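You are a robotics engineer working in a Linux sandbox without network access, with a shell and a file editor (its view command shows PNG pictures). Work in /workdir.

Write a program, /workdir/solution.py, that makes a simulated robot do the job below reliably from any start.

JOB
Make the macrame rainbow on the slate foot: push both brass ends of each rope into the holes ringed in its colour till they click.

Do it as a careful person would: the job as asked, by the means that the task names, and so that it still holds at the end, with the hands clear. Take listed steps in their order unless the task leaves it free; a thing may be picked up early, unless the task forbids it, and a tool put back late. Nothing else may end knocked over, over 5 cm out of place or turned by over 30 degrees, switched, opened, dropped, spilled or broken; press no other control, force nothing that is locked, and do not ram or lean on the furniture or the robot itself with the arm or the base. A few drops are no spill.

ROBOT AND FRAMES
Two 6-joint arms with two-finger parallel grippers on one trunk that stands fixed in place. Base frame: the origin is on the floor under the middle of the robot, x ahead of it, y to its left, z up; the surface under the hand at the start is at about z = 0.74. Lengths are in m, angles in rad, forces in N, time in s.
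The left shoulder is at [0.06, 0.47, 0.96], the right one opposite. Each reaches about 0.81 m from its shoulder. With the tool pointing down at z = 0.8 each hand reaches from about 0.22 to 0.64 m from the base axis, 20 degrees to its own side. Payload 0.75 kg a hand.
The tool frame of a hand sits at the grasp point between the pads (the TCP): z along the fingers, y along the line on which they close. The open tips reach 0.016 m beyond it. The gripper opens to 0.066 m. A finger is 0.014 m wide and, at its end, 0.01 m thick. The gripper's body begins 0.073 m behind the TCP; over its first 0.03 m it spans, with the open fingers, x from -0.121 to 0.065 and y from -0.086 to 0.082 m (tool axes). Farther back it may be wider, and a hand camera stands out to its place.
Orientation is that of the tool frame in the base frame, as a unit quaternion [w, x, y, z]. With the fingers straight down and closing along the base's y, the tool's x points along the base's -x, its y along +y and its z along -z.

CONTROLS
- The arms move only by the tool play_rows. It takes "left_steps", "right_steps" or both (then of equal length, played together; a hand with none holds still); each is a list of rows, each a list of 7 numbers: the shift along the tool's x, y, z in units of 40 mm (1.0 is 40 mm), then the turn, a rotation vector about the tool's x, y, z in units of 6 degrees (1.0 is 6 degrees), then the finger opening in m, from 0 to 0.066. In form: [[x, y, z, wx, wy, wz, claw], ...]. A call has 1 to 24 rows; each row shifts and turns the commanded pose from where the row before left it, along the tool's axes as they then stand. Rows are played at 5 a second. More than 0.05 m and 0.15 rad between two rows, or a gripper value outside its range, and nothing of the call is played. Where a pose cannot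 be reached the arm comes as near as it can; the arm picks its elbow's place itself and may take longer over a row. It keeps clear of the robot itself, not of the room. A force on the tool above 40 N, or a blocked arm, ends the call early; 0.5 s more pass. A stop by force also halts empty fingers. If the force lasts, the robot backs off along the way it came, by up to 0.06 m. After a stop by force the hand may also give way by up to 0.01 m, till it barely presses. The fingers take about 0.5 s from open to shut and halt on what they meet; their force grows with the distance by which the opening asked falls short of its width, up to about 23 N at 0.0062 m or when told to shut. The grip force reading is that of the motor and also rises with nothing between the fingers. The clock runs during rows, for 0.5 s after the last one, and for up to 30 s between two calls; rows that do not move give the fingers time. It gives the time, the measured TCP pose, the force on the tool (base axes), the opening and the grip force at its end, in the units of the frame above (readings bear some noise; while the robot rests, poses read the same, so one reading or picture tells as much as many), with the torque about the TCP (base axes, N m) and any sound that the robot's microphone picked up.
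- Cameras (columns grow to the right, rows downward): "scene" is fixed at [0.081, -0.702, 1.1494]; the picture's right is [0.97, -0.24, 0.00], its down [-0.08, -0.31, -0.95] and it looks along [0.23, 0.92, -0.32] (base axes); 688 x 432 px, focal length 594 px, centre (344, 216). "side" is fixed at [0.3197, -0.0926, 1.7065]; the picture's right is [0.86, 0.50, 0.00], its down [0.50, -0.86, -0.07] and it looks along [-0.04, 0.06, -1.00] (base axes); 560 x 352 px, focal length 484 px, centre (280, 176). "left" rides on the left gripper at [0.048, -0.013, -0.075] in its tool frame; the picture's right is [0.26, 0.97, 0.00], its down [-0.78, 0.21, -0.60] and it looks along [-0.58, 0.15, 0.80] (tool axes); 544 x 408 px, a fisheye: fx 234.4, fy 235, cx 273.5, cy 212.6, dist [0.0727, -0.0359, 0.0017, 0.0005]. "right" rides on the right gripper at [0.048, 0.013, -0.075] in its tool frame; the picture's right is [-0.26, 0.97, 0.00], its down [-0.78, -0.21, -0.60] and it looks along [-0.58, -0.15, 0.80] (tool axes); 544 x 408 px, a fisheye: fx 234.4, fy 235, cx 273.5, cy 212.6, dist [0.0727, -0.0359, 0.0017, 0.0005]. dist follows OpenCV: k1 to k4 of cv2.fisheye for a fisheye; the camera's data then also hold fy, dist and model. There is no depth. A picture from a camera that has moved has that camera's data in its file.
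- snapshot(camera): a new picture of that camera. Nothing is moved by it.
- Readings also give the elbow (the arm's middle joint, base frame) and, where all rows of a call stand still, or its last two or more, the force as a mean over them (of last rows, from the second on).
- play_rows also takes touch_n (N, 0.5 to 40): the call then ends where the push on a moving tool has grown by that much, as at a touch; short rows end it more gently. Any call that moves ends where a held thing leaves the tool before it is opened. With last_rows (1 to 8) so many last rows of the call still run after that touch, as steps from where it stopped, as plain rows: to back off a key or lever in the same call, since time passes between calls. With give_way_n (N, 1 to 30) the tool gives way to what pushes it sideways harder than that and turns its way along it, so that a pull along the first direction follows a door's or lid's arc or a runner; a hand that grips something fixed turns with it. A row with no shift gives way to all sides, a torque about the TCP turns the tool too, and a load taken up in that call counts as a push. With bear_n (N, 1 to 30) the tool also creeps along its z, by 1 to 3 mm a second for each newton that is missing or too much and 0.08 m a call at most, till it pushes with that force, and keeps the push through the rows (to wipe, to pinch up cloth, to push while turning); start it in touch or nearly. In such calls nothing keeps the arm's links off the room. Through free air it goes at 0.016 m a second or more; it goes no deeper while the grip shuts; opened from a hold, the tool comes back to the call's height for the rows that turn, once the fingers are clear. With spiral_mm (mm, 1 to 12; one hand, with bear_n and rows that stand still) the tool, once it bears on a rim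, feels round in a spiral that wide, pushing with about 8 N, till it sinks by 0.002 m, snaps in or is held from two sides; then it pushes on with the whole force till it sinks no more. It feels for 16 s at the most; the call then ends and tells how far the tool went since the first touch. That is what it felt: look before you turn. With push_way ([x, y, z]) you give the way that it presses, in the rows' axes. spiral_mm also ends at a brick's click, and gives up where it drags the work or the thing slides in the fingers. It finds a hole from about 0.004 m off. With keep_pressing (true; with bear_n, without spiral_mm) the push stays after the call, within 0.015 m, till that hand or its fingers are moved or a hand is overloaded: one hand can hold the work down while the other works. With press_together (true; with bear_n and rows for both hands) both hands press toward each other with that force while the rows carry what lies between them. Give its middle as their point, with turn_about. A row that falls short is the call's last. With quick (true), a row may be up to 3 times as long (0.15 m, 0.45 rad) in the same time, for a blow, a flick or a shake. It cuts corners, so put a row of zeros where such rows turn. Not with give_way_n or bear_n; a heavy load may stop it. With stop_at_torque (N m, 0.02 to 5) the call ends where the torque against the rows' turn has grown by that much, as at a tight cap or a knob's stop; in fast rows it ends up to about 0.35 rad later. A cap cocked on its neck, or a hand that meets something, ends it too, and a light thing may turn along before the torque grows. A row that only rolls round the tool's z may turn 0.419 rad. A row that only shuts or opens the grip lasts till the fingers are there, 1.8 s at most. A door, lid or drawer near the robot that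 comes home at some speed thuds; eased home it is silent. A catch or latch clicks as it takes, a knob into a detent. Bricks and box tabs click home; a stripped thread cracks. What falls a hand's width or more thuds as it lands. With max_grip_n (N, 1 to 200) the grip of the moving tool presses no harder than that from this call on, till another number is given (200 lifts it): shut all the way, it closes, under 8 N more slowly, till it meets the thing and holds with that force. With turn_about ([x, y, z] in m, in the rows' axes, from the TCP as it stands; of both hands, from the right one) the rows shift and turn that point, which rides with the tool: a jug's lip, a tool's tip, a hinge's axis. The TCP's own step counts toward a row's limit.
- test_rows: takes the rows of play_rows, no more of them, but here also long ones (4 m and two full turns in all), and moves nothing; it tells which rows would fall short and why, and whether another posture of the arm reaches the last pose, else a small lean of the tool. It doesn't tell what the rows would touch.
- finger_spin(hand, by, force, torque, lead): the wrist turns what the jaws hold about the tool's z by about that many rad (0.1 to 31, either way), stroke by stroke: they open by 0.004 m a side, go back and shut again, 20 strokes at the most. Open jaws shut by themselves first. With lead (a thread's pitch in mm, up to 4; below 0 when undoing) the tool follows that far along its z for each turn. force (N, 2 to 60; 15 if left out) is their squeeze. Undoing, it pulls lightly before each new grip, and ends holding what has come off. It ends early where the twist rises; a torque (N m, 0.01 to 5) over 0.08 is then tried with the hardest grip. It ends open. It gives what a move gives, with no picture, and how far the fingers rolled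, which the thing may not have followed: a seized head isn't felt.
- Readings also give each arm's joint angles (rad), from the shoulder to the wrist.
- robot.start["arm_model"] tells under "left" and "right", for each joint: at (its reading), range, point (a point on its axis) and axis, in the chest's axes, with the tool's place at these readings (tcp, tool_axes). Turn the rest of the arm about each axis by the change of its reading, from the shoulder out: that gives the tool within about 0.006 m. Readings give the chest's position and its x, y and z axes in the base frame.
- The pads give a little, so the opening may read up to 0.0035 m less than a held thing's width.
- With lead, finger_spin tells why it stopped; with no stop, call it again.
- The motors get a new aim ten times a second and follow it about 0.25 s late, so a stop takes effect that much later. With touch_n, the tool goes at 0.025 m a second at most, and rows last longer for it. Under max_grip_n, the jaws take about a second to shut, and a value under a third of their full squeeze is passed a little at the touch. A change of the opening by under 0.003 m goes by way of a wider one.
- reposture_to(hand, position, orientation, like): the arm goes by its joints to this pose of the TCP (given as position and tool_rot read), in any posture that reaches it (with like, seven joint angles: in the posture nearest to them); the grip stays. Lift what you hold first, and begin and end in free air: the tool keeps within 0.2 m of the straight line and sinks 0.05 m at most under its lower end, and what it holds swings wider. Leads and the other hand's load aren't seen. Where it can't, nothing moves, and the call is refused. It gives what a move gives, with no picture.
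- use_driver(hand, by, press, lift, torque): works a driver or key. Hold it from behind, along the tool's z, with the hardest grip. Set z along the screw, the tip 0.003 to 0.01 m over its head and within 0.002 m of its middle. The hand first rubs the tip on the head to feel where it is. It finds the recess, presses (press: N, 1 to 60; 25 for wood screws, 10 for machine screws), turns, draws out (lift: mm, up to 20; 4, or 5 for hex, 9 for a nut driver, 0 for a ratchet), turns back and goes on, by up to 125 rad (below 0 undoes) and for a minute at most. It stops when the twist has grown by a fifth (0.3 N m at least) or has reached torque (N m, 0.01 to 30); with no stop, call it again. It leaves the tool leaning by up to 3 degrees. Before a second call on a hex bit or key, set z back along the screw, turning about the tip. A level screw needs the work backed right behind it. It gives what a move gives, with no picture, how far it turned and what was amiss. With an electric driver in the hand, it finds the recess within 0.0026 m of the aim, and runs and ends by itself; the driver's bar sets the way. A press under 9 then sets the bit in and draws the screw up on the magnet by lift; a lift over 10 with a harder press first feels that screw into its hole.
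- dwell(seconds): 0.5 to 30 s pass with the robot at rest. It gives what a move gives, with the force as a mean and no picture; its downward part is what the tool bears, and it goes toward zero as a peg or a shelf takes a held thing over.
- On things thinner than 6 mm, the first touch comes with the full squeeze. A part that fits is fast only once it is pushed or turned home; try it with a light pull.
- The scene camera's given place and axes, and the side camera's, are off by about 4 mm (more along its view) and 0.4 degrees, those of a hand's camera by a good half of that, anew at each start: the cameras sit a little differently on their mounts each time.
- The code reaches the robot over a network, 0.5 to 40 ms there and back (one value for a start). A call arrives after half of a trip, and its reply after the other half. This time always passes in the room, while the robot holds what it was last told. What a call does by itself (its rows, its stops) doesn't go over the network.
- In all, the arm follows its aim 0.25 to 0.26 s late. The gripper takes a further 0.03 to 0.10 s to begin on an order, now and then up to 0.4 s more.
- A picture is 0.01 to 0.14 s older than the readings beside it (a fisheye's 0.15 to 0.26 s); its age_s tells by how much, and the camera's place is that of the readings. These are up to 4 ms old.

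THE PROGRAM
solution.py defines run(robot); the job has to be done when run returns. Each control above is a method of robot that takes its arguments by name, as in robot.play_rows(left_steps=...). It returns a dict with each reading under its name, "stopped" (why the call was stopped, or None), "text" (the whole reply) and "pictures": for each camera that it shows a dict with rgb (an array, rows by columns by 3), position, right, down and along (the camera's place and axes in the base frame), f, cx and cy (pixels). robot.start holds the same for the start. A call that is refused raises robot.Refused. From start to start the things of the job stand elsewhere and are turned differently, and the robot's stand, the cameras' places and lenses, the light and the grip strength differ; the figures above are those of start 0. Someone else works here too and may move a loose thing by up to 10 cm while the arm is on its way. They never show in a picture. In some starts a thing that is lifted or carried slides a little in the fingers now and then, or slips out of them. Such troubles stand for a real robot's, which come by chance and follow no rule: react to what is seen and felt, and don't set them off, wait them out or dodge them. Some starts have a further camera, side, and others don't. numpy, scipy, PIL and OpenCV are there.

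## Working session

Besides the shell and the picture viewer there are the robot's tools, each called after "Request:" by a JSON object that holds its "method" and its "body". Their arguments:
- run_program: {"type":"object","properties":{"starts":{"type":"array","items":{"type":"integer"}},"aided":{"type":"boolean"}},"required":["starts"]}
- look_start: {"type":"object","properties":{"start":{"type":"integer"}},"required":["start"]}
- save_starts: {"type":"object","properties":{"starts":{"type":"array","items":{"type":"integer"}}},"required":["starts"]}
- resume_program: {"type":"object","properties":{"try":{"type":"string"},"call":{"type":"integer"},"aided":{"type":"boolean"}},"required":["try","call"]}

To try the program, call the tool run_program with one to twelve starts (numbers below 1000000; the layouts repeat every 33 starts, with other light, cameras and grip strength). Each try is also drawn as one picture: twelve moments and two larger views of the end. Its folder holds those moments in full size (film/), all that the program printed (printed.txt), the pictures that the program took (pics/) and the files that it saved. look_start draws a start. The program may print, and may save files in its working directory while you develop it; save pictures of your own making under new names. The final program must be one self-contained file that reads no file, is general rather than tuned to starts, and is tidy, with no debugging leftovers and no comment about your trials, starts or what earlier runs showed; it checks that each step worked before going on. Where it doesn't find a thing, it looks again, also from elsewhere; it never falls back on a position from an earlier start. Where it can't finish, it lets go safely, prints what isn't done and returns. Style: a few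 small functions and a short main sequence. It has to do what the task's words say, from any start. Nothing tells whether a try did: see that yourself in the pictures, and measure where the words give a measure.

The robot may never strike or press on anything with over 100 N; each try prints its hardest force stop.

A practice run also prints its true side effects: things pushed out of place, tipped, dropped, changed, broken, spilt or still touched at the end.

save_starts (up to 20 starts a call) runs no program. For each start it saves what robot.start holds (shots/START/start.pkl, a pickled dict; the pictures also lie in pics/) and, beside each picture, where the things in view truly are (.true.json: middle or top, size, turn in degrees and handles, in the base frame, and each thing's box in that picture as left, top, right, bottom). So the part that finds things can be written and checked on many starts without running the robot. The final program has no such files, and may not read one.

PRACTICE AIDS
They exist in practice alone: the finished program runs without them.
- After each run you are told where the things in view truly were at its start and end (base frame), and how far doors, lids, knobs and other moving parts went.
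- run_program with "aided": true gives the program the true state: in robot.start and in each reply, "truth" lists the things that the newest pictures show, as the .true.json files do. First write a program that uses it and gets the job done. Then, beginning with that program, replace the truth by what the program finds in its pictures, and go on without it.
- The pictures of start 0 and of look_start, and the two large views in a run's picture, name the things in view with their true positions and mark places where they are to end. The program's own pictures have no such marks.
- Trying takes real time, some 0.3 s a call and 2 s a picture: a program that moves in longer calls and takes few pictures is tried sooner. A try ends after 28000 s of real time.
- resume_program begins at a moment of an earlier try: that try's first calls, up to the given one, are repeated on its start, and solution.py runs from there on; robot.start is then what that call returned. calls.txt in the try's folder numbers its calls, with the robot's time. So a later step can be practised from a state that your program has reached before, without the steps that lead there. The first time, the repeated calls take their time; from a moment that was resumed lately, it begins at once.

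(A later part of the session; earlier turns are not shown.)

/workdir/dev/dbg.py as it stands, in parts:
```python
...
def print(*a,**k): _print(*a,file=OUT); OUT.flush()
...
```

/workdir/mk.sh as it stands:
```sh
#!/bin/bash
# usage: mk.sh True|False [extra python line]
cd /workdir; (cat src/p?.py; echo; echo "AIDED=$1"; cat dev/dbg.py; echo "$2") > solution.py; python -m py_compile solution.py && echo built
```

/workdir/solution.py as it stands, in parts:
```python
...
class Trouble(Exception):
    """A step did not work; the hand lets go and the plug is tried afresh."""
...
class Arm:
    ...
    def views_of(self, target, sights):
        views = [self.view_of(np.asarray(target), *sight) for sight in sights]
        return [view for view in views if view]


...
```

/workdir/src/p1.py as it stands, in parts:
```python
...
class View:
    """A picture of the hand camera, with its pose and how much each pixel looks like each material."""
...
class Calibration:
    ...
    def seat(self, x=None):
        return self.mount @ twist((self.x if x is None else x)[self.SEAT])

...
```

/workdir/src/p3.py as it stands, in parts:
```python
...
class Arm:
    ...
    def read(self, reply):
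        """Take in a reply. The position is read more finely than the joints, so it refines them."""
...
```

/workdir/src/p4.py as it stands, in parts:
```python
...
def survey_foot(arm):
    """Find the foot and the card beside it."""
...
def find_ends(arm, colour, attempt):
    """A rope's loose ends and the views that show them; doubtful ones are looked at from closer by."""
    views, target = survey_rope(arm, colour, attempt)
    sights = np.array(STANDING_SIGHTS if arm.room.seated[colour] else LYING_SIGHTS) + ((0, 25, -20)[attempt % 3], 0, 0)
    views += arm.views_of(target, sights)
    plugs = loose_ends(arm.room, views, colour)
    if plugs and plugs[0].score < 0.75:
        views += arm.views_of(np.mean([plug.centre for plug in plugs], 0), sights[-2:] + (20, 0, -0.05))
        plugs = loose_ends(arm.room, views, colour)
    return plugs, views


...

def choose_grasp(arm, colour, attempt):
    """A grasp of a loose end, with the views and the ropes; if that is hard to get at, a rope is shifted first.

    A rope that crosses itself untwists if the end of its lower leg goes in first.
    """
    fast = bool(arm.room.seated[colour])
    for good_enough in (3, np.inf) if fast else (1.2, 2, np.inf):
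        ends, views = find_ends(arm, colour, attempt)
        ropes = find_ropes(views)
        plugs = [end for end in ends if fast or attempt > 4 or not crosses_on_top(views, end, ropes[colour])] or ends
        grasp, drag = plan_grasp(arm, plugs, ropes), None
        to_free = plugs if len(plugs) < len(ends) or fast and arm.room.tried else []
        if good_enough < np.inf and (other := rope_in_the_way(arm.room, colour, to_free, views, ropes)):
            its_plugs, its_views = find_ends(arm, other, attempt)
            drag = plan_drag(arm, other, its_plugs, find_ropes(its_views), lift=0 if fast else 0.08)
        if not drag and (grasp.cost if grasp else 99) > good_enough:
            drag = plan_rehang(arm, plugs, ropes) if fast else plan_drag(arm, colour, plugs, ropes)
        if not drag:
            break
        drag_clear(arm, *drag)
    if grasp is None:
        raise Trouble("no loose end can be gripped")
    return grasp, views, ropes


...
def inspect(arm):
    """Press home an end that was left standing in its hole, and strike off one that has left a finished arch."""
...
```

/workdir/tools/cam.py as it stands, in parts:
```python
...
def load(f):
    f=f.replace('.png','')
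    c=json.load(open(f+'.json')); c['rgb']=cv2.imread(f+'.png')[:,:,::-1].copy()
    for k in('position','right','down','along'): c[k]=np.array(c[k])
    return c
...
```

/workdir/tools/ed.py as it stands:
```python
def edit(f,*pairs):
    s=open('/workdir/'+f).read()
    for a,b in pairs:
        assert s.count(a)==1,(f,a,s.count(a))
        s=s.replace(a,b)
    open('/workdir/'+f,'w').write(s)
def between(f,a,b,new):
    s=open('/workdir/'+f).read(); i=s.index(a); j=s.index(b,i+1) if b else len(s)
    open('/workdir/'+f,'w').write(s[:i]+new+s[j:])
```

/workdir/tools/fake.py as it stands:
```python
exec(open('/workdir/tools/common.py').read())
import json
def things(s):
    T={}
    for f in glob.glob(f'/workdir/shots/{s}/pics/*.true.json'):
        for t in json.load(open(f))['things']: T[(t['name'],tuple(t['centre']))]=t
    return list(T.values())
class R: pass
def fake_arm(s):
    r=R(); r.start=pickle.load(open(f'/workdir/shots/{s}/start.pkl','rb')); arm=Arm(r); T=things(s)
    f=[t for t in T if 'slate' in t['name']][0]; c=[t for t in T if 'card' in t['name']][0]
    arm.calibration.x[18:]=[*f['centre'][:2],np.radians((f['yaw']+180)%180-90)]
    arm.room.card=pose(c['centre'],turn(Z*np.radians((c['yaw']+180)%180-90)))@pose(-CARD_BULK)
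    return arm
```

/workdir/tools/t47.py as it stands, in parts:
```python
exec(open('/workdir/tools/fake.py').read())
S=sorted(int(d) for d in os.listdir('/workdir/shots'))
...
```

View /workdir/runs/036_start102/film.png

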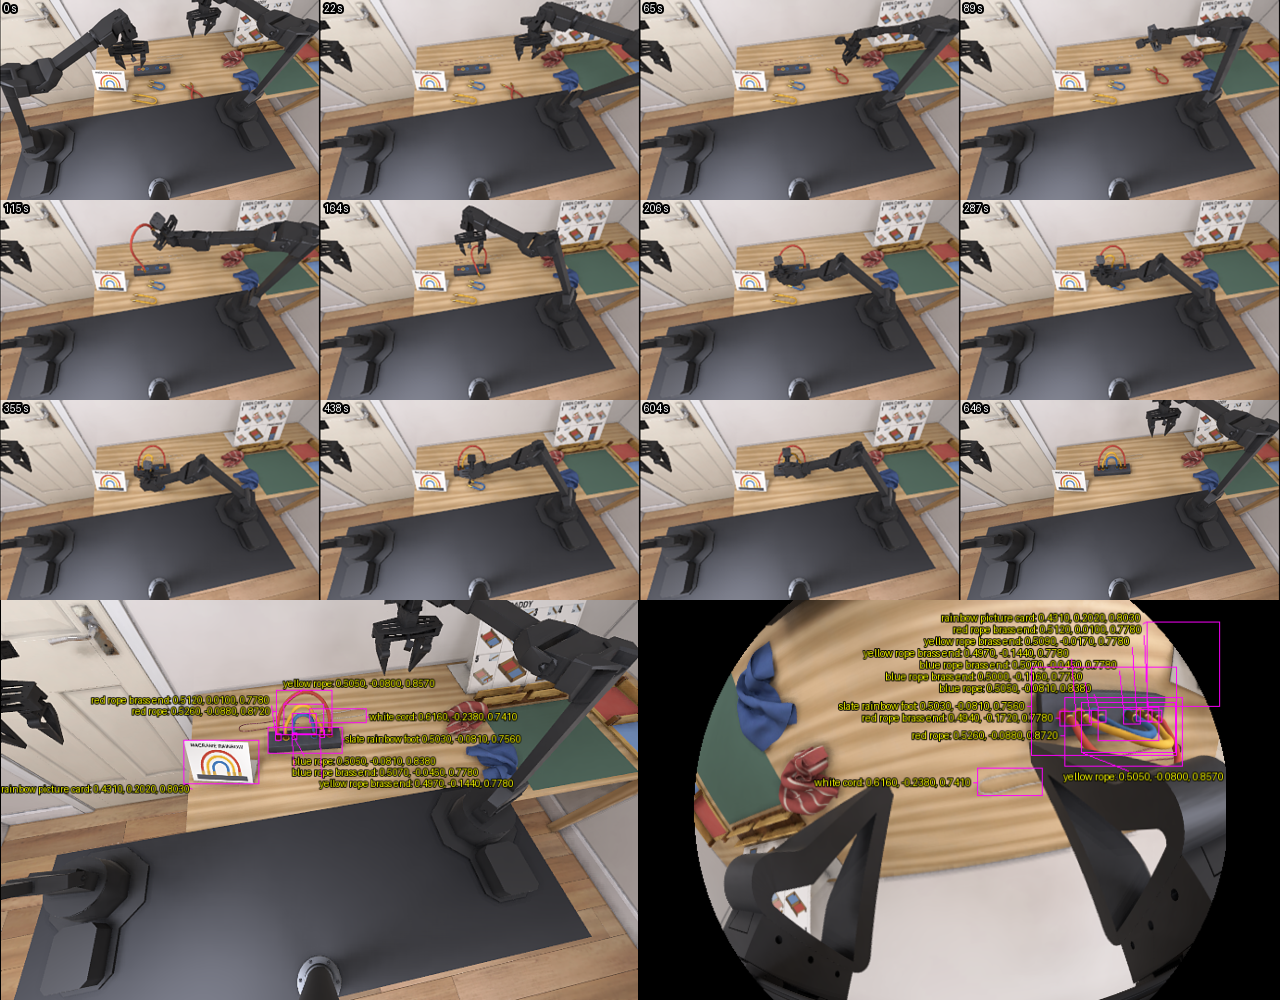

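```bash
cd /workdir && cat > tools/t49.py <<'EOF'
exec(open('/workdir/tools/fake.py').read())
import traceback
L=load('036_start85')
def blank(arm,level):
    pic=dict(L[3]['cam']); pic['rgb']=np.zeros_like(pic['rgb'])+np.uint8(level)
    return View(pic,arm.tool,arm.calibration.seat(),0.066)
for name,level in (('black',(0,0,0)),('wood',(215,170,120)),('none',None),('gold',(230,180,40)),('red',(200,50,40))):
  for seated in (set(),{1}):
    arm=fake_arm(19); arm.room.seated['red']=set(seated)
    def follow(path): arm.q=path[-1]
    arm.follow=follow
    arm.look=(lambda: None) if level is None else (lambda: blank(arm,level))
    t=time.time()
    for fn in (lambda:choose_grasp(arm,'red',0),lambda:inspect(arm),lambda:survey_foot(arm)):
        if name in('gold','red') and fn.__code__.co_names[0]=='choose_grasp': continue
        try: fn(); print(name,seated,fn.__code__.co_names[0],'ok')
        except Trouble as e: print(name,seated,fn.__code__.co_names[0],'Trouble',e)
        except Exception as e: print(name,seated,fn.__code__.co_names[0],'CRASH',repr(e)[:100],[f.name for f in traceback.extract_tb(e.__traceback__)])
    print('%.0fs'%(time.time()-t))
EOF
timeout 550 python tools/t49.py
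cat src/p?.py > /tmp/final.py; awk 'length>120{print FILENAME": "FNR}' /tmp/final.py; python - <<'EOF'
import ast,re,collections
s=open('/tmp/final.py').read(); t=ast.parse(s)
words=collections.Counter(re.findall(r'[A-Za-z_]\w*',s))
names=set()
for n in ast.walk(t):
    if isinstance(n,(ast.FunctionDef,ast.ClassDef)): names.add(n.name)
    if isinstance(n,ast.Name) and isinstance(n.ctx,ast.Store): names.add(n.id)
    if isinstance(n,ast.Attribute) and isinstance(n.ctx,ast.Store): names.add(n.attr)
    if isinstance(n,ast.alias): names.add(n.asname or n.name)
print('once:',[n for n in names if words[n]<2])
for f in ast.walk(t):
    if isinstance(f,ast.FunctionDef):
        loads={n.id for n in ast.walk(f) if isinstance(n,ast.Name) and isinstance(n.ctx,ast.Load)}
        st={n.id for n in ast.walk(f) if isinstance(n,ast.Name) and isinstance(n.ctx,ast.Store)}|{a.arg for a in f.args.args}
        if st-loads-{'_','self'}: print(f.name,st-loads-{'_','self'})
print(sorted([(f.end_lineno-f.lineno+1,f.name) for f in ast.walk(t) if isinstance(f,ast.FunctionDef)])[::-1][:10])
EOF
```

```text
black set() choose_grasp Trouble no loose end can be gripped
black set() inspect ok
black set() survey_foot Trouble the foot was not found
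1s
black {1} choose_grasp Trouble no loose end can be gripped
black {1} inspect ok
black {1} survey_foot Trouble the foot was not found
1s
wood set() choose_grasp Trouble no loose end can be gripped
wood set() inspect ok
wood set() survey_foot Trouble the foot was not found
1s
wood {1} choose_grasp Trouble no loose end can be gripped
wood {1} inspect ok
wood {1} survey_foot Trouble the foot was not found
1s
none set() choose_grasp CRASH AxisError(1, 1, 'axis2') ['<module>', '<lambda>', 'choose_grasp', 'find_ends', 'loose_ends', 'find_plugs', 'score_plugs', 'swapaxes', '_wrapfunc', '_wrapit']
none set() inspect Trouble the foot cannot be looked at
none set() survey_foot Trouble the foot was not found
0s
none {1} choose_grasp CRASH AxisError(1, 1, 'axis2') ['<module>', '<lambda>', 'choose_grasp', 'find_ends', 'loose_ends', 'find_plugs', 'score_plugs', 'swapaxes', '_wrapfunc', '_wrapit']
none {1} inspect Trouble the foot cannot be looked at
none {1} survey_foot Trouble the foot was not found
0s
gold set() inspect ok
gold set() survey_foot Trouble the foot was not found
0s
gold {1} inspect ok
gold {1} survey_foot Trouble the foot was not found
0s
red set() inspect ok
red set() survey_foot Trouble the foot was not found
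0s
red {1} inspect ok
red {1} survey_foot Trouble the foot was not found
0s
once: ['run']
[(35, 'plan_drag'), (29, 'grasps'), (24, 'run'), (23, 'match_plugs'), (23, 'choose_grasp'), (21, '__init__'), (20, 'fit_outline'), (19, 'search_foot'), (19, 'foot_outline'), (18, 'plug_outline')]
```

```bash
cd /workdir && python - <<'EOF'
exec(open('tools/ed.py').read())
edit('src/p4.py',("""    views += arm.views_of(target, sights)
    plugs = loose_ends""","""    views += arm.views_of(target, sights)
    if not views:
        raise Trouble("the rope cannot be looked at")
    plugs = loose_ends"""))
EOF
timeout 300 python tools/t49.py | grep none; cat src/p?.py > solution.py; python -m py_compile solution.py && wc -l solution.py && md5sum solution.py; grep -n "open(\|pickle\|truth\|global \|import " solution.py; grep -n "#" solution.py | grep -v -- "-----"
```

```text
none set() choose_grasp Trouble the rope cannot be looked at
none set() inspect Trouble the foot cannot be looked at
none set() survey_foot Trouble the foot was not found
none {1} choose_grasp Trouble the rope cannot be looked at
none {1} inspect Trouble the foot cannot be looked at
none {1} survey_foot Trouble the foot was not found
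1564 solution.py
064c312ac085f7d185625540db4d3d33  solution.py
6:import collections
7:import contextlib
8:import copy
9:import functools
11:import cv2
12:import numpy as np
13:from scipy.sparse.csgraph import connected_components
14:from scipy.spatial import cKDTree
15:from scipy.spatial.transform import Rotation
17:# The work. The foot's frame lies in the middle of its top, with y along the row of holes.
23:# A plug is placed by the middle of its ferrule and the direction of its pin.
26:# The right arm.
33:PLATFORM, PLATFORM_HALF = np.array([-0.1, 0, 0.807]), np.array([0.275, 0.8, 0.043])  # the arms stand on it
412:# Test points on a plug's silhouette, in mm: place along the axis, place sideways, bulge of an end
413:# face seen obliquely, and the outward normal (along, sideways). Ferrule, shoulders, pin, tip.
535:    # Rims: place along the axis, radius, the end they face, and the angles at which they show.
574:# The gripper's rail, camera, bracket and wrist motor, in the tool frame.
578:# The card leans back on a stand. Its frame lies in the centre of the printed arches, with x level and backwards.
990:# Ways to set the jaws: opening and offset, then the cost of a rope under either finger and of the way itself.
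991:# A finger that hugs the ferrule slides down into the groove beside it and wedges a neighbour aside.
1165:    shortest = np.clip(0.04 * len(arm.room.tried), 0.045, 0.22)  # where short shifts did not help, go farther
1176:# Ways to look at a rope: the hand's heading and tilt in degrees, and the camera's distance.
1232:    with contextlib.suppress(Trouble):  # it may stop a little short
1506:        side = -1 if bends_left(grasp.plug, ropes[colour]) else 1  # the rope must arch towards its other hole
```

Request:
{"method": "run_program", "body": {"starts": [22,23,24,25,26,27,28,29,30,31,32], "aided": false}}

```text
start 22: the program ran to its end; ended at 566 s after 447 calls; force stops 0; side effects: none; picture: runs/037_start22/film.png
truly, at the start (base frame, m): blue rope middle [0.354, -0.084, 0.747]; blue rope brass end middle [0.337, -0.023, 0.748], turned -4.0 degrees; blue rope brass end middle [0.377, -0.025, 0.748], turned 178.0 degrees; yellow rope middle [0.276, -0.045, 0.747]; yellow rope brass end middle [0.246, 0.037, 0.748], turned -3.0 degrees; yellow rope brass end middle [0.286, 0.037, 0.748], turned -178.0 degrees; red rope middle [0.214, -0.156, 0.747]; red rope brass end middle [0.194, -0.052, 0.748], turned 2.0 degrees; red rope brass end middle [0.234, -0.052, 0.748], turned 180.0 degrees; rainbow picture card middle [0.455, 0.177, 0.803], turned -110.0 degrees; slate rainbow foot middle [0.462, -0.122, 0.756], turned -94.0 degrees; white cord middle [0.616, -0.238, 0.741]; maroon cord middle [0.616, 0.048, 0.741]
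truly, at the end (base frame, m): blue rope middle [0.461, -0.124, 0.838]; blue rope brass end middle [0.457, -0.159, 0.778], turned -5.0 degrees; blue rope brass end middle [0.463, -0.088, 0.778], turned 4.0 degrees; yellow rope middle [0.461, -0.118, 0.858]; yellow rope brass end middle [0.455, -0.187, 0.778], turned -2.0 degrees; yellow rope brass end middle [0.466, -0.06, 0.778], turned -1.0 degrees; red rope middle [0.465, -0.124, 0.877]; red rope brass end middle [0.452, -0.214, 0.778], turned 0.0 degrees; red rope brass end middle [0.468, -0.032, 0.779], turned -1.0 degrees; slate rainbow foot middle [0.46, -0.123, 0.756], turned -95.0 degrees; white cord middle [0.616, -0.238, 0.741]; maroon cord middle [0.616, 0.048, 0.741]; rainbow picture card middle [0.455, 0.177, 0.803], turned -110.0 degrees

start 23: the program ran to its end; ended at 643 s after 500 calls; force stops 0; side effects: none; picture: runs/037_start23/film.png
truly, at the start (base frame, m): blue rope middle [0.347, -0.093, 0.747]; blue rope brass end middle [0.361, -0.031, 0.748], turned -33.0 degrees; blue rope brass end middle [0.395, -0.052, 0.748], turned 150.0 degrees; yellow rope middle [0.278, 0.093, 0.747]; yellow rope brass end middle [0.3, 0.177, 0.748], turned -31.0 degrees; yellow rope brass end middle [0.334, 0.158, 0.748], turned 158.0 degrees; red rope middle [0.262, -0.013, 0.751]; red rope brass end middle [0.228, 0.08, 0.748], turned -179.0 degrees; red rope brass end middle [0.27, 0.095, 0.748], turned -165.0 degrees; slate rainbow foot middle [0.479, -0.028, 0.756], turned -93.0 degrees; rainbow picture card middle [0.53, 0.231, 0.803], turned -82.0 degrees; white cord middle [0.616, -0.138, 0.741]; maroon cord middle [0.616, 0.148, 0.741]
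truly, at the end (base frame, m): blue rope middle [0.479, -0.029, 0.838]; blue rope brass end middle [0.475, -0.064, 0.778], turned -5.0 degrees; blue rope brass end middle [0.48, 0.007, 0.778], turned -12.0 degrees; yellow rope middle [0.479, -0.028, 0.858]; yellow rope brass end middle [0.473, -0.092, 0.779], turned -1.0 degrees; yellow rope brass end middle [0.482, 0.035, 0.778], turned 2.0 degrees; red rope middle [0.482, -0.023, 0.875]; red rope brass end middle [0.471, -0.12, 0.779], turned -4.0 degrees; red rope brass end middle [0.484, 0.062, 0.778], turned -20.0 degrees; slate rainbow foot middle [0.477, -0.029, 0.756], turned -94.0 degrees; white cord middle [0.616, -0.138, 0.741]; rainbow picture card middle [0.53, 0.231, 0.803], turned -82.0 degrees
yellow rope: the fingers closed on nothing, or on the wrong thing

start 24: the program ran to its end; ended at 784 s after 629 calls; force stops 0; side effects: none; picture: runs/037_start24/film.png
truly, at the start (base frame, m): blue rope middle [0.341, -0.156, 0.747]; blue rope brass end middle [0.339, -0.092, 0.748], turned -18.0 degrees; blue rope brass end middle [0.377, -0.103, 0.748], turned 164.0 degrees; yellow rope middle [0.322, -0.011, 0.747]; yellow rope brass end middle [0.302, 0.071, 0.748], turned -9.0 degrees; yellow rope brass end middle [0.342, 0.071, 0.748], turned -177.0 degrees; red rope middle [0.259, -0.088, 0.747]; red rope brass end middle [0.199, -0.001, 0.748], turned 25.0 degrees; red rope brass end middle [0.236, 0.015, 0.748], turned -157.0 degrees; rainbow picture card middle [0.451, 0.136, 0.803], turned -68.0 degrees; slate rainbow foot middle [0.462, -0.133, 0.756], turned -88.0 degrees; maroon cord middle [0.616, 0.048, 0.741]; white cord middle [0.616, -0.238, 0.741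]
truly, at the end (base frame, m): blue rope middle [0.46, -0.134, 0.838]; blue rope brass end middle [0.461, -0.17, 0.778], turned 2.0 degrees; blue rope brass end middle [0.459, -0.098, 0.778], turned 8.0 degrees; yellow rope middle [0.462, -0.134, 0.858]; yellow rope brass end middle [0.461, -0.198, 0.778], turned 3.0 degrees; yellow rope brass end middle [0.459, -0.07, 0.778], turned -2.0 degrees; red rope middle [0.469, -0.134, 0.877]; red rope brass end middle [0.462, -0.226, 0.778], turned 29.0 degrees; red rope brass end middle [0.458, -0.043, 0.778], turned 3.0 degrees; slate rainbow foot middle [0.46, -0.134, 0.756], turned -89.0 degrees; white cord middle [0.616, -0.238, 0.741]
red rope: the grip is too shallow
red rope: something is in the fingers' way
blue rope: something is in the fingers' way

start 25: the program ran to its end; ended at 985 s after 778 calls; force stops 0; side effects: none; picture: runs/037_start25/film.png
truly, at the start (base frame, m): blue rope middle [0.341, -0.116, 0.756]; blue rope brass end middle [0.355, -0.052, 0.756], turned -178.0 degrees; blue rope brass end middle [0.4, -0.084, 0.748], turned -168.0 degrees; yellow rope middle [0.339, -0.045, 0.747]; yellow rope brass end middle [0.296, 0.03, 0.748], turned 75.0 degrees; yellow rope brass end middle [0.335, 0.04, 0.748], turned -163.0 degrees; red rope middle [0.265, -0.103, 0.747]; red rope brass end middle [0.201, -0.02, 0.748], turned 32.0 degrees; red rope brass end middle [0.236, 0.0, 0.748], turned -151.0 degrees; rainbow picture card middle [0.478, 0.145, 0.803], turned -103.0 degrees; slate rainbow foot middle [0.504, -0.159, 0.756], turned -68.0 degrees; maroon cord middle [0.616, -0.002, 0.741]; white cord middle [0.616, -0.288, 0.741]
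truly, at the end (base frame, m): blue rope middle [0.502, -0.161, 0.838]; blue rope brass end middle [0.511, -0.194, 0.778], turned 23.0 degrees; blue rope brass end middle [0.486, -0.128, 0.778], turned 26.0 degrees; yellow rope middle [0.499, -0.16, 0.858]; yellow rope brass end middle [0.521, -0.22, 0.778], turned 22.0 degrees; yellow rope brass end middle [0.475, -0.102, 0.778], turned 20.0 degrees; red rope middle [0.504, -0.162, 0.877]; red rope brass end middle [0.532, -0.246, 0.778], turned 23.0 degrees; red rope brass end middle [0.466, -0.076, 0.778], turned 21.0 degrees; slate rainbow foot middle [0.499, -0.161, 0.756], turned -69.0 degrees; rainbow picture card middle [0.478, 0.145, 0.803], turned -103.0 degrees
red rope: the grip is too shallow
yellow rope: the grip is too shallow
yellow rope: the arm fell short: stopped (right hand): the held thing left the tool; the commanded pose is now the measured one
blue rope: the arm fell short: stopped in row 1 (right hand): the held thing left the tool; the commanded pose is now the measured one

start 26: the program ran to its end; ended at 791 s after 606 calls; force stops 0; side effects: none; picture: runs/037_start26/film.png
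truly, at the start (base frame, m): blue rope middle [0.348, -0.103, 0.747]; blue rope brass end middle [0.344, -0.04, 0.748], turned -16.0 degrees; blue rope brass end middle [0.383, -0.05, 0.748], turned 166.0 degrees; yellow rope middle [0.291, -0.245, 0.747]; yellow rope brass end middle [0.277, -0.163, 0.753], turned 85.0 degrees; yellow rope brass end middle [0.315, -0.163, 0.748], turned -180.0 degrees; red rope middle [0.258, -0.072, 0.747]; red rope brass end middle [0.188, 0.01, 0.748], turned 34.0 degrees; red rope brass end middle [0.223, 0.029, 0.748], turned -151.0 degrees; rainbow picture card middle [0.407, 0.169, 0.803], turned -111.0 degrees; slate rainbow foot middle [0.493, -0.093, 0.756], turned -91.0 degrees; white cord middle [0.616, -0.238, 0.741]; maroon cord middle [0.616, 0.048, 0.741]
truly, at the end (base frame, m): blue rope middle [0.49, -0.096, 0.838]; blue rope brass end middle [0.489, -0.131, 0.778], turned -1.0 degrees; blue rope brass end middle [0.487, -0.06, 0.778], turned -28.0 degrees; yellow rope middle [0.489, -0.095, 0.858]; yellow rope brass end middle [0.49, -0.159, 0.778], turned 4.0 degrees; yellow rope brass end middle [0.485, -0.032, 0.778], turned 5.0 degrees; red rope middle [0.494, -0.094, 0.877]; red rope brass end middle [0.491, -0.187, 0.778], turned 31.0 degrees; red rope brass end middle [0.485, -0.004, 0.78], turned 25.0 degrees; slate rainbow foot middle [0.488, -0.096, 0.756], turned -88.0 degrees; white cord middle [0.616, -0.238, 0.741]; rainbow picture card middle [0.407, 0.169, 0.803], turned -111.0 degrees
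red rope: the pin is jammed

start 27: the program ran to its end; ended at 790 s after 626 calls; force stops 0; side effects: none; picture: runs/037_start27/film.png
truly, at the start (base frame, m): blue rope middle [0.356, -0.067, 0.747]; blue rope brass end middle [0.337, -0.007, 0.748], turned -2.0 degrees; blue rope brass end middle [0.377, -0.007, 0.748], turned -179.0 degrees; yellow rope middle [0.286, -0.111, 0.747]; yellow rope brass end middle [0.265, -0.029, 0.748], turned -147.0 degrees; yellow rope brass end middle [0.305, -0.029, 0.748], turned -177.0 degrees; red rope middle [0.214, -0.058, 0.747]; red rope brass end middle [0.208, 0.046, 0.748], turned -3.0 degrees; red rope brass end middle [0.247, 0.043, 0.748], turned 174.0 degrees; rainbow picture card middle [0.469, 0.17, 0.803], turned -83.0 degrees; slate rainbow foot middle [0.472, -0.118, 0.756], turned -98.0 degrees; maroon cord middle [0.616, 0.048, 0.741]; white cord middle [0.616, -0.238, 0.741]
truly, at the end (base frame, m): blue rope middle [0.473, -0.118, 0.838]; blue rope brass end middle [0.466, -0.153, 0.778], turned -9.0 degrees; blue rope brass end middle [0.476, -0.083, 0.778], turned -9.0 degrees; yellow rope middle [0.473, -0.117, 0.858]; yellow rope brass end middle [0.462, -0.181, 0.778], turned -6.0 degrees; yellow rope brass end middle [0.481, -0.055, 0.778], turned -8.0 degrees; red rope middle [0.476, -0.121, 0.877]; red rope brass end middle [0.457, -0.209, 0.778], turned -4.0 degrees; red rope brass end middle [0.485, -0.028, 0.779], turned -8.0 degrees; slate rainbow foot middle [0.471, -0.118, 0.756], turned -99.0 degrees; rainbow picture card middle [0.469, 0.17, 0.803], turned -83.0 degrees; white cord middle [0.616, -0.238, 0.741]
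red rope: the grip is too shallow

start 28: the program ran to its end; ended at 958 s after 763 calls; force stops 0; side effects: none; picture: runs/037_start28/film.png
truly, at the start (base frame, m): blue rope middle [0.336, 0.083, 0.762]; blue rope brass end middle [0.324, 0.019, 0.748], turned -174.0 degrees; blue rope brass end middle [0.381, 0.035, 0.749], turned -78.0 degrees; yellow rope middle [0.315, -0.011, 0.747]; yellow rope brass end middle [0.298, 0.075, 0.748], turned -6.0 degrees; yellow rope brass end middle [0.349, 0.069, 0.748], turned -132.0 degrees; red rope middle [0.285, 0.044, 0.755]; red rope brass end middle [0.257, -0.06, 0.748], turned -16.0 degrees; red rope brass end middle [0.2, -0.029, 0.749], turned -55.0 degrees; rainbow picture card middle [0.517, 0.147, 0.803], turned -84.0 degrees; slate rainbow foot middle [0.501, -0.116, 0.756], turned -105.0 degrees; maroon cord middle [0.616, 0.048, 0.741]
truly, at the end (base frame, m): blue rope middle [0.499, -0.121, 0.838]; blue rope brass end middle [0.49, -0.151, 0.778], turned -34.0 degrees; blue rope brass end middle [0.509, -0.083, 0.779], turned -16.0 degrees; yellow rope middle [0.502, -0.119, 0.857]; yellow rope brass end middle [0.482, -0.178, 0.778], turned -15.0 degrees; yellow rope brass end middle [0.517, -0.056, 0.779], turned -15.0 degrees; red rope middle [0.496, -0.117, 0.875]; red rope brass end middle [0.474, -0.205, 0.779], turned -19.0 degrees; red rope brass end middle [0.525, -0.029, 0.778], turned -12.0 degrees; slate rainbow foot middle [0.5, -0.117, 0.756], turned -106.0 degrees
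red rope: something is in the fingers' way
red rope: the plug is hidden, or not where it was seen
red rope: the plug slipped out of the fingers

start 29: the program ran to its end; ended at 585 s after 481 calls; force stops 0; side effects: none; picture: runs/037_start29/film.png
truly, at the start (base frame, m): blue rope middle [0.369, -0.199, 0.747]; blue rope brass end middle [0.336, -0.145, 0.748], turned 11.0 degrees; blue rope brass end middle [0.375, -0.136, 0.748], turned -166.0 degrees; yellow rope middle [0.346, -0.008, 0.747]; yellow rope brass end middle [0.341, 0.076, 0.748], turned -19.0 degrees; yellow rope brass end middle [0.38, 0.07, 0.748], turned 173.0 degrees; red rope middle [0.267, -0.098, 0.747]; red rope brass end middle [0.229, 0.001, 0.748], turned 12.0 degrees; red rope brass end middle [0.268, 0.008, 0.748], turned -170.0 degrees; rainbow picture card middle [0.492, 0.151, 0.803], turned -109.0 degrees; slate rainbow foot middle [0.482, -0.137, 0.756], turned -93.0 degrees; white cord middle [0.616, -0.238, 0.741]; maroon cord middle [0.616, 0.048, 0.741]
truly, at the end (base frame, m): blue rope middle [0.481, -0.138, 0.838]; blue rope brass end middle [0.478, -0.173, 0.778], turned -3.0 degrees; blue rope brass end middle [0.482, -0.102, 0.778], turned 6.0 degrees; yellow rope middle [0.48, -0.137, 0.858]; yellow rope brass end middle [0.476, -0.201, 0.778], turned 0.0 degrees; yellow rope brass end middle [0.484, -0.074, 0.778], turned 4.0 degrees; red rope middle [0.491, -0.138, 0.876]; red rope brass end middle [0.474, -0.229, 0.778], turned 28.0 degrees; red rope brass end middle [0.486, -0.046, 0.778], turned -2.0 degrees; slate rainbow foot middle [0.48, -0.138, 0.756], turned -94.0 degrees; white cord middle [0.616, -0.238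, 0.741]
yellow rope: the arm fell short: stopped in row 7 (right hand): the held thing left the tool; the commanded pose is now the measured one

start 30: the program ran to its end; ended at 739 s after 586 calls; force stops 0; side effects: none; picture: runs/037_start30/film.png
truly, at the start (base frame, m): blue rope middle [0.347, -0.029, 0.747]; blue rope brass end middle [0.318, 0.028, 0.748], turned 8.0 degrees; blue rope brass end middle [0.357, 0.034, 0.748], turned -170.0 degrees; yellow rope middle [0.289, -0.111, 0.747]; yellow rope brass end middle [0.265, -0.029, 0.748], turned -57.0 degrees; yellow rope brass end middle [0.305, -0.029, 0.748], turned -177.0 degrees; red rope middle [0.211, -0.079, 0.747]; red rope brass end middle [0.193, 0.024, 0.748], turned 6.0 degrees; red rope brass end middle [0.232, 0.027, 0.748], turned -177.0 degrees; rainbow picture card middle [0.486, 0.152, 0.803], turned -99.0 degrees; slate rainbow foot middle [0.485, -0.105, 0.756], turned -89.0 degrees; white cord middle [0.616, -0.238, 0.741]; maroon cord middle [0.616, 0.048, 0.741]
truly, at the end (base frame, m): blue rope middle [0.484, -0.105, 0.838]; blue rope brass end middle [0.483, -0.141, 0.778], turned -1.0 degrees; blue rope brass end middle [0.483, -0.07, 0.778], turned -10.0 degrees; yellow rope middle [0.483, -0.103, 0.858]; yellow rope brass end middle [0.483, -0.169, 0.778], turned -1.0 degrees; yellow rope brass end middle [0.483, -0.042, 0.778], turned 1.0 degrees; red rope middle [0.489, -0.11, 0.877]; red rope brass end middle [0.483, -0.197, 0.778], turned 7.0 degrees; red rope brass end middle [0.483, -0.014, 0.778], turned 2.0 degrees; slate rainbow foot middle [0.483, -0.106, 0.756], turned -90.0 degrees; white cord middle [0.616, -0.238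, 0.741]
red rope: something is in the fingers' way
yellow rope: the arm fell short: stopped in row 7 (right hand): the held thing left the tool; the commanded pose is now the measured one
yellow rope: something is in the fingers' way

start 31: the program ran to its end; ended at 538 s after 439 calls; force stops 0; side effects: none; picture: runs/037_start31/film.png
truly, at the start (base frame, m): blue rope middle [0.325, -0.156, 0.747]; blue rope brass end middle [0.309, -0.094, 0.748], turned -178.0 degrees; blue rope brass end middle [0.356, -0.099, 0.748], turned 171.0 degrees; yellow rope middle [0.308, -0.095, 0.751]; yellow rope brass end middle [0.284, -0.013, 0.748], turned 4.0 degrees; yellow rope brass end middle [0.333, -0.011, 0.748], turned -23.0 degrees; red rope middle [0.239, -0.206, 0.747]; red rope brass end middle [0.189, -0.113, 0.748], turned 19.0 degrees; red rope brass end middle [0.227, -0.101, 0.748], turned -163.0 degrees; rainbow picture card middle [0.402, 0.151, 0.803], turned -80.0 degrees; slate rainbow foot middle [0.467, -0.106, 0.756], turned -95.0 degrees; maroon cord middle [0.616, -0.002, 0.741]; white cord middle [0.616, -0.288, 0.741]
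truly, at the end (base frame, m): blue rope middle [0.466, -0.107, 0.838]; blue rope brass end middle [0.461, -0.142, 0.778], turned -6.0 degrees; blue rope brass end middle [0.468, -0.071, 0.778], turned -7.0 degrees; yellow rope middle [0.461, -0.109, 0.858]; yellow rope brass end middle [0.458, -0.17, 0.779], turned -11.0 degrees; yellow rope brass end middle [0.471, -0.043, 0.779], turned -2.0 degrees; red rope middle [0.476, -0.107, 0.876]; red rope brass end middle [0.455, -0.198, 0.778], turned 28.0 degrees; red rope brass end middle [0.474, -0.016, 0.779], turned 4.0 degrees; slate rainbow foot middle [0.464, -0.107, 0.756], turned -96.0 degrees; white cord middle [0.616, -0.288, 0.741]; rainbow picture card middle [0.402, 0.151, 0.803], turned -80.0 degrees

start 32: the program ran to its end; ended at 550 s after 453 calls; force stops 0; side effects: none; picture: runs/037_start32/film.png
truly, at the start (base frame, m): blue rope middle [0.456, -0.195, 0.772]; blue rope brass end middle [0.403, -0.168, 0.752], turned -130.0 degrees; blue rope brass end middle [0.399, -0.213, 0.749], turned -103.0 degrees; yellow rope middle [0.35, -0.037, 0.747]; yellow rope brass end middle [0.304, 0.034, 0.748], turned 15.0 degrees; yellow rope brass end middle [0.342, 0.049, 0.748], turned -158.0 degrees; red rope middle [0.225, -0.094, 0.747]; red rope brass end middle [0.191, 0.006, 0.748], turned 10.0 degrees; red rope brass end middle [0.231, 0.012, 0.748], turned -173.0 degrees; slate rainbow foot middle [0.484, -0.066, 0.756], turned -99.0 degrees; white cord middle [0.616, -0.238, 0.741]; rainbow picture card middle [0.45, 0.206, 0.803], turned -86.0 degrees; maroon cord middle [0.616, 0.048, 0.741]
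truly, at the end (base frame, m): blue rope middle [0.481, -0.066, 0.838]; blue rope brass end middle [0.488, -0.031, 0.778], turned 174.0 degrees; blue rope brass end middle [0.476, -0.102, 0.778], turned 170.0 degrees; yellow rope middle [0.484, -0.067, 0.856]; yellow rope brass end middle [0.471, -0.129, 0.778], turned -6.0 degrees; yellow rope brass end middle [0.493, -0.004, 0.778], turned -5.0 degrees; red rope middle [0.493, -0.067, 0.877]; red rope brass end middle [0.466, -0.157, 0.779], turned 25.0 degrees; red rope brass end middle [0.498, 0.024, 0.778], turned 6.0 degrees; slate rainbow foot middle [0.482, -0.066, 0.756], turned -100.0 degrees; white cord middle [0.616, -0.238, 0.741]; maroon cord middle [0.616, 0.048, 0.741]; rainbow picture card middle [0.45, 0.206, 0.803], turned -86.0 degrees
```

```bash
cd /workdir; ls runs/037_start26 runs/037_start26/film; ls runs/037_start26/pics | wc -l; head -5 runs/037_start26/calls.txt | cut -c1-300; grep -n -i "bear\|snap \|click\|heard" runs/037_start26/calls.txt | cut -c1-200 | head -40; cat runs/037_start26/printed.txt
```

```text
runs/037_start26:
calls.txt
film
film.png
pics
printed.txt
solution.py

runs/037_start26/film:
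00_0s.png
01_44s.png
02_68s.png
03_104s.png
04_149s.png
05_189s.png
06_262s.png
07_329s.png
08_453s.png
09_622s.png
10_690s.png
11_791s.png
218
1 2.6 s play_rows
2 2.6 s snapshot
3 4.4 s reposture_to
4 5.1 s play_rows
5 5.1 s snapshot
red rope: the pin is jammed
```

View /workdir/runs/037_start26/film.png

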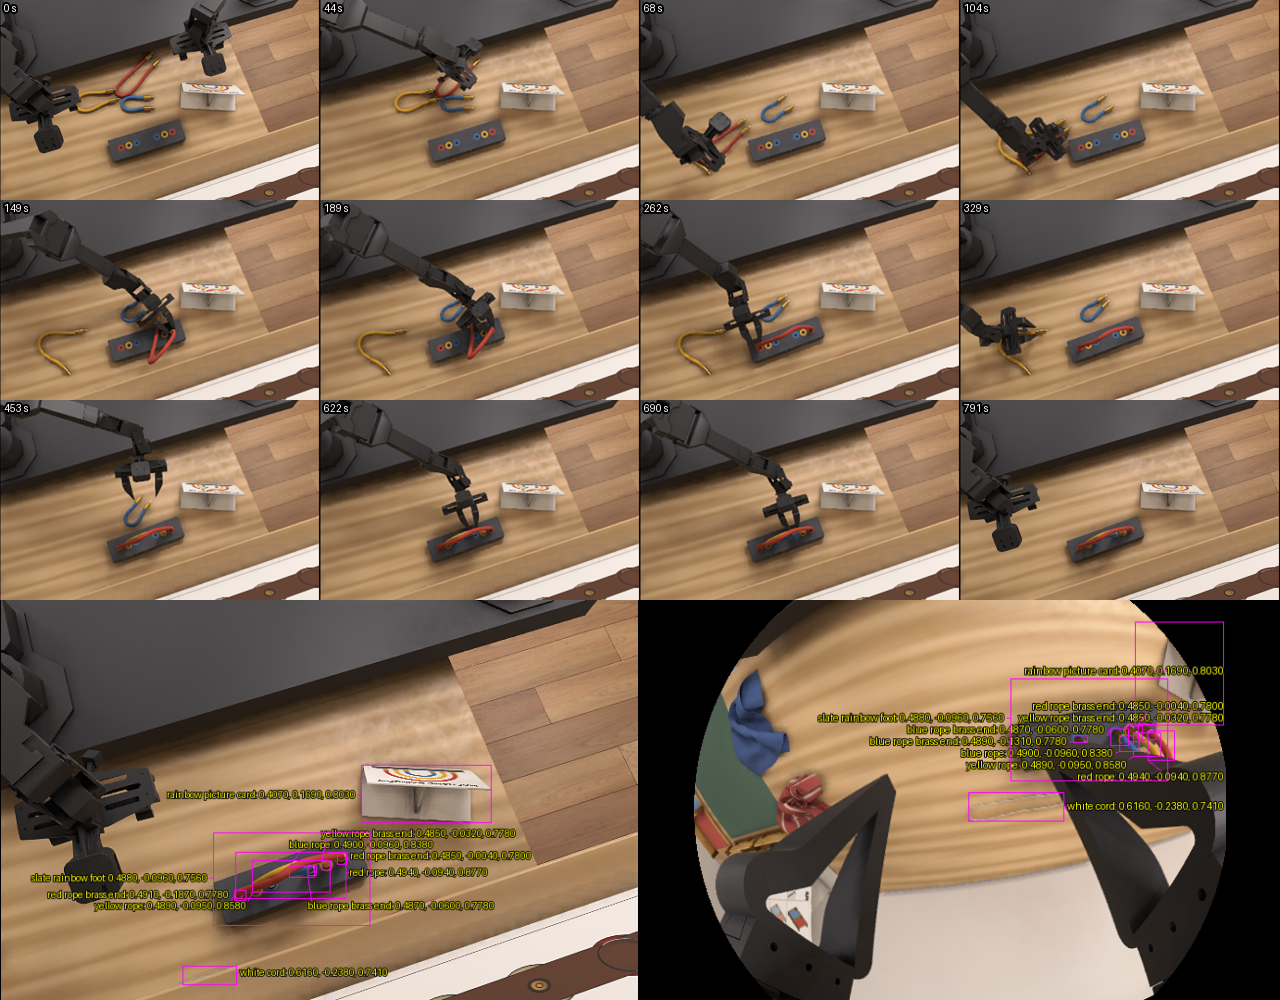

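```bash
cd /workdir && cp solution.py final_037.py; awk '{d=$2-p; p=$2; if($2>125&&$2<215) printf "%s %.1f(%.1f)%s | ", $1,$2,d,substr($4,1,4)}' runs/037_start26/calls.txt; echo; grep -h "press\b\|press \|comes_out\|press_again\|NOT HELD\|snap" runs/036_start70/trace.txt | tail -30; grep -c "press_again" runs/03[3-6]*/trace.txt | grep -v ":0"
```

```text
100 126.2(1.3)play | 101 127.5(1.3)play | 102 129.1(1.6)play | 103 130.4(1.3)play | 104 131.7(1.3)play | 105 133.0(1.3)play | 106 133.0(0.0)snap | 107 134.8(1.8)play | 108 136.1(1.3)play | 109 137.4(1.3)play | 110 137.4(0.0)snap | 111 139.2(1.8)play | 112 140.7(1.5)play | 113 142.2(1.5)play | 114 143.5(1.3)play | 115 148.8(5.3)play | 116 154.1(5.3)play | 117 159.4(5.3)play | 118 160.2(0.8)repo | 119 161.9(1.7)play | 120 163.5(1.6)play | 121 165.0(1.5)play | 122 165.7(0.7)repo | 123 167.4(1.7)play | 124 169.6(2.2)play | 125 171.3(1.7)play | 126 173.2(1.9)play | 127 175.2(2.0)repo | 128 175.9(0.7)play | 129 175.9(0.0)snap | 130 177.3(1.4)repo | 131 178.1(0.8)play | 132 178.1(0.0)snap | 133 179.3(1.2)repo | 134 181.0(1.7)repo | 135 181.7(0.7)play | 136 181.8(0.1)snap | 137 183.9(2.1)play | 138 185.2(1.3)play | 139 187.2(2.0)play | 140 187.9(0.7)repo | 141 189.2(1.3)play | 142 194.5(5.3)play | 143 199.8(5.3)play | 144 205.2(5.4)play | 145 205.9(0.7)repo | 146 207.7(1.8)play | 147 209.2(1.5)play | 148 210.7(1.5)play | 149 211.4(0.7)repo | 150 212.8(1.4)play | 151 214.9(2.1)play | 
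   [115 149.6 play_rows] {'heard': 'snap'}
[115 150s v23] press True depth 14.2 (7.3s)
   [165 212.4 play_rows] {'heard': 'snap'}
[165 212s v31] press True depth 13.9 (6.1s)
   [321 407.9 play_rows] {'heard': 'snap'}
[321 408s v60] press True depth 13.9 (10.6s)
   [398 505.1 play_rows] {'heard': 'snap'}
[398 505s v75] press True depth 13.7 (9.1s)
[491 620s v91] comes_out True depth -9.2 (9.2s)
[506 641s v93] comes_out True depth -8.9 (9.2s)
[520 671s v95] press False depth 7.3 (36.9s)
[525 678s v95] comes_out True depth -7.7 (14.3s)
[541 712s v97] press False depth 10.7 (39.2s)
[546 718s v97] comes_out False depth 10.3 (16.3s)
   [565 744.7 play_rows] {'heard': 'snap'}
[565 745s v100] press True depth 11.7 (8.7s)
[572 755s v100] press_again OK (35.0s)
   [614 806.9 play_rows] {'heard': 'snap'}
[614 807s v109] press True depth 14.1 (7.2s)
runs/033_start43/trace.txt:1
runs/035_start83/trace.txt:1
runs/036_start70/trace.txt:1
```

```bash
cd /workdir && cat rs.sh; ls dev; ls runs/037_start26/pics | head -70 | tr '\n' ' '; grep -n snapshot runs/037_start26/calls.txt | head -32 | awk '{printf "%d:%s ", NR, $1}'
```

```text
#!/bin/bash
# usage: rs.sh run call script   (build a resume program)
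cd /workdir; B=$(python -c "import zlib,base64;print(base64.b64encode(zlib.compress(open('runs/$1/state_$2.pkl','rb').read(),9)).decode())")
./mk.sh ${4:-True} "BLOB='$B'
$(cat $3)"
cal.pkl
dbg.py
e1.py
e2.py
e3.py
e4.py
e5.py
e6.py
e7.py
e8.py
e9.py
lib0.py
lib1.py
vis1.py
000_left.json 000_left.png 000_right.json 000_right.png 000_scene.json 000_scene.png 000_side.json 000_side.png 002_right.json 002_right.png 006_right.json 006_right.png 009_right.json 009_right.png 012_right.json 012_right.png 017_right.json 017_right.png 022_right.json 022_right.png 025_right.json 025_right.png 028_right.json 028_right.png 032_right.json 032_right.png 035_right.json 035_right.png 039_right.json 039_right.png 063_right.json 063_right.png 066_right.json 066_right.png 069_right.json 069_right.png 074_right.json 074_right.png 079_right.json 079_right.png 082_right.json 082_right.png 087_right.json 087_right.png 089_right.json 089_right.png 098_right.json 098_right.png 100_right.json 100_right.png 113_right.json 113_right.png 117_right.json 117_right.png 126_right.json 126_right.png 131_right.json 131_right.png 153_right.json 153_right.png 156_right.json 156_right.png 161_right.json 161_right.png 186_right.json 186_right.png 190_right.json 190_right.png 193_right.json 193_right.png 1:2:2 2:5:5 3:8:8 4:11:11 5:15:15 6:19:19 7:22:22 8:25:25 9:28:28 10:31:31 11:34:34 12:52:52 13:55:55 14:58:58 15:62:62 16:66:66 17:69:69 18:73:73 19:75:75 20:82:82 21:84:84 22:95:95 23:98:98 24:106:106 25:110:110 26:129:129 27:132:132 28:136:136 29:157:157 30:161:161 31:164:164 32:167:167 
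```

```bash
cd /workdir && python - <<'EOF'
import cv2,numpy as np
ims=[]
for n in (100,113,117,126,131,153,156,161,186):
    im=cv2.imread(f'runs/037_start26/pics/{n:03d}_right.png'); cv2.putText(im,str(n),(5,20),0,0.7,(0,255,0),2); ims.append(im)
cv2.imwrite('view/a.png',np.vstack([np.hstack(ims[i:i+3]) for i in (0,3,6)]))
EOF
```

```text
(no output)
```

View /workdir/view/a.png

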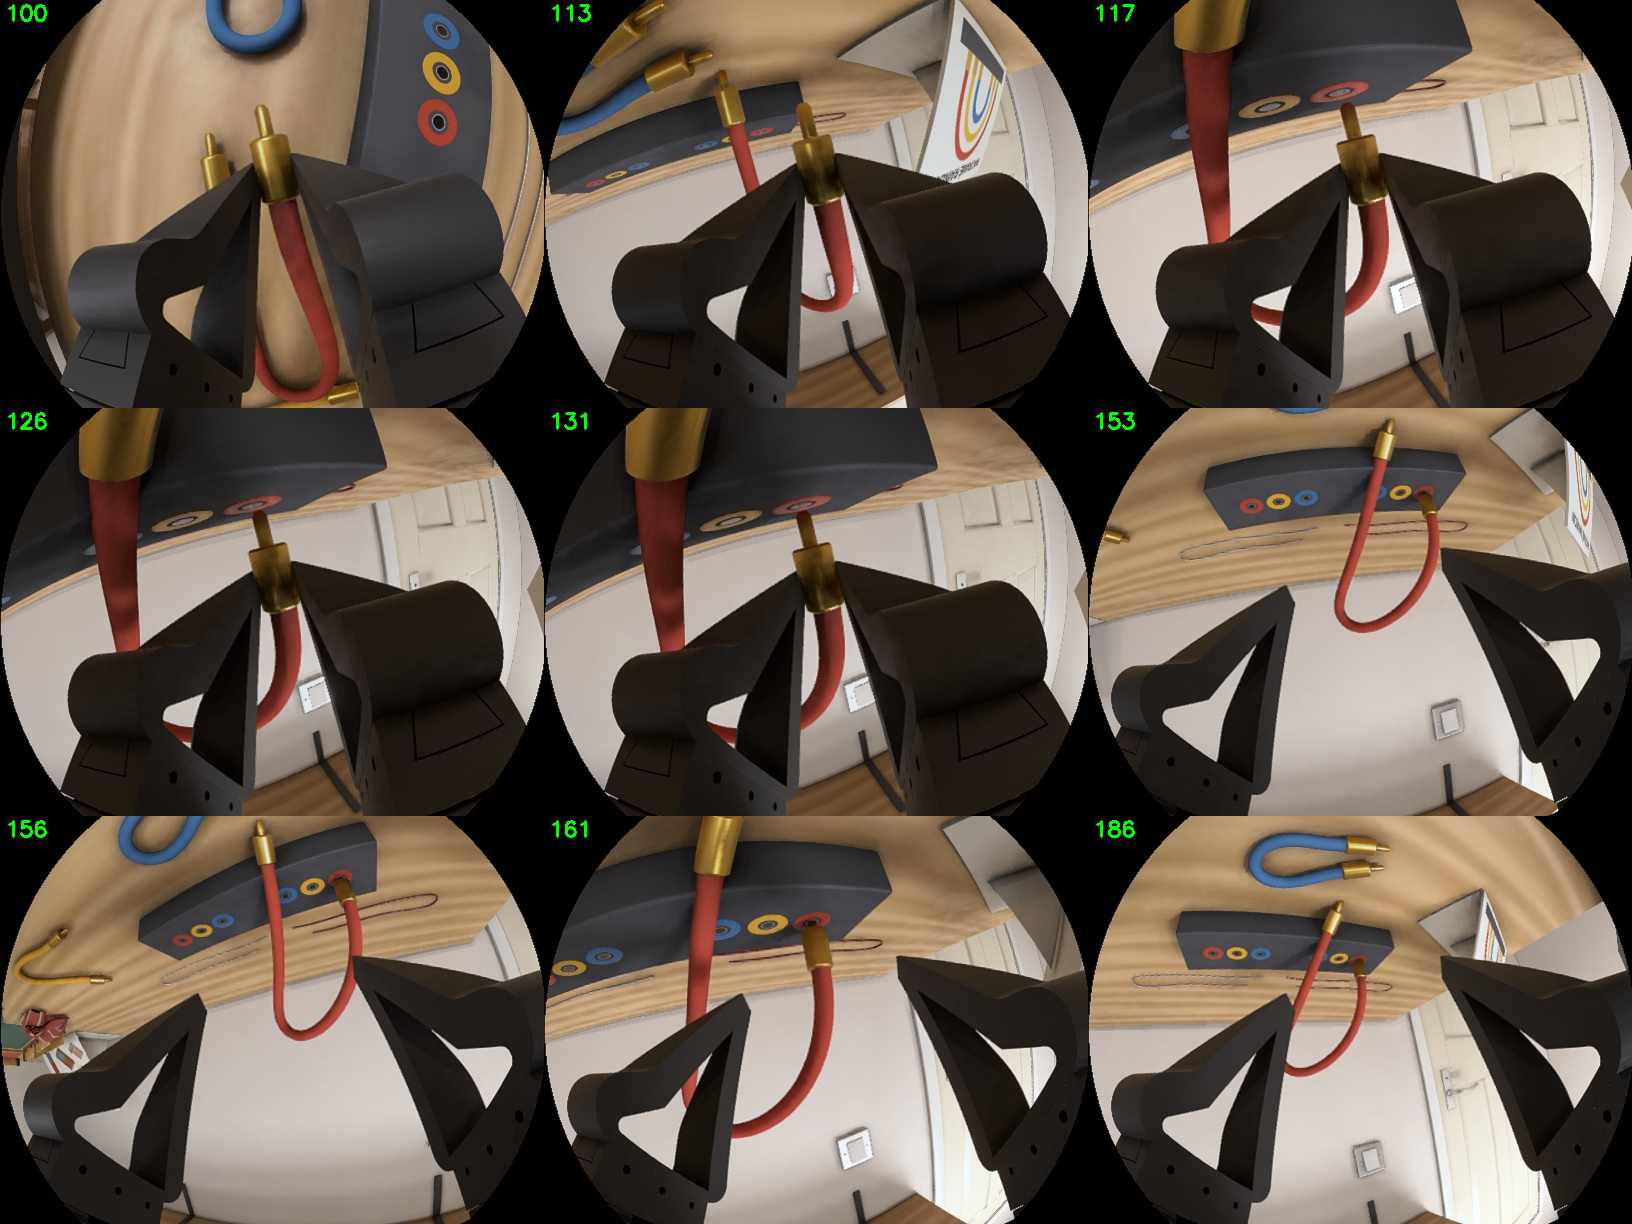

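```bash
cd /workdir && cat > dev/probe1.py <<'EOF'
def show(tag, r):
    print(tag, {k: r.get(k) for k in ("time_s","right_position","right_tool_rot","right_ft_force","right_ft_torque","right_opening","right_gripper_force","heard","stopped")})
    for t in r.get("truth") or []:
        if "red rope brass" in t["name"] or "slate" in t["name"]: print("   ", t)
def run(robot):
    show("start", robot.start)
    print(robot.start["text"][:600])
    show("right", robot.snapshot(camera="right"))
    show("scene", robot.snapshot(camera="scene"))
EOF
cp dev/probe1.py solution.py
```

```text
(no output)
```

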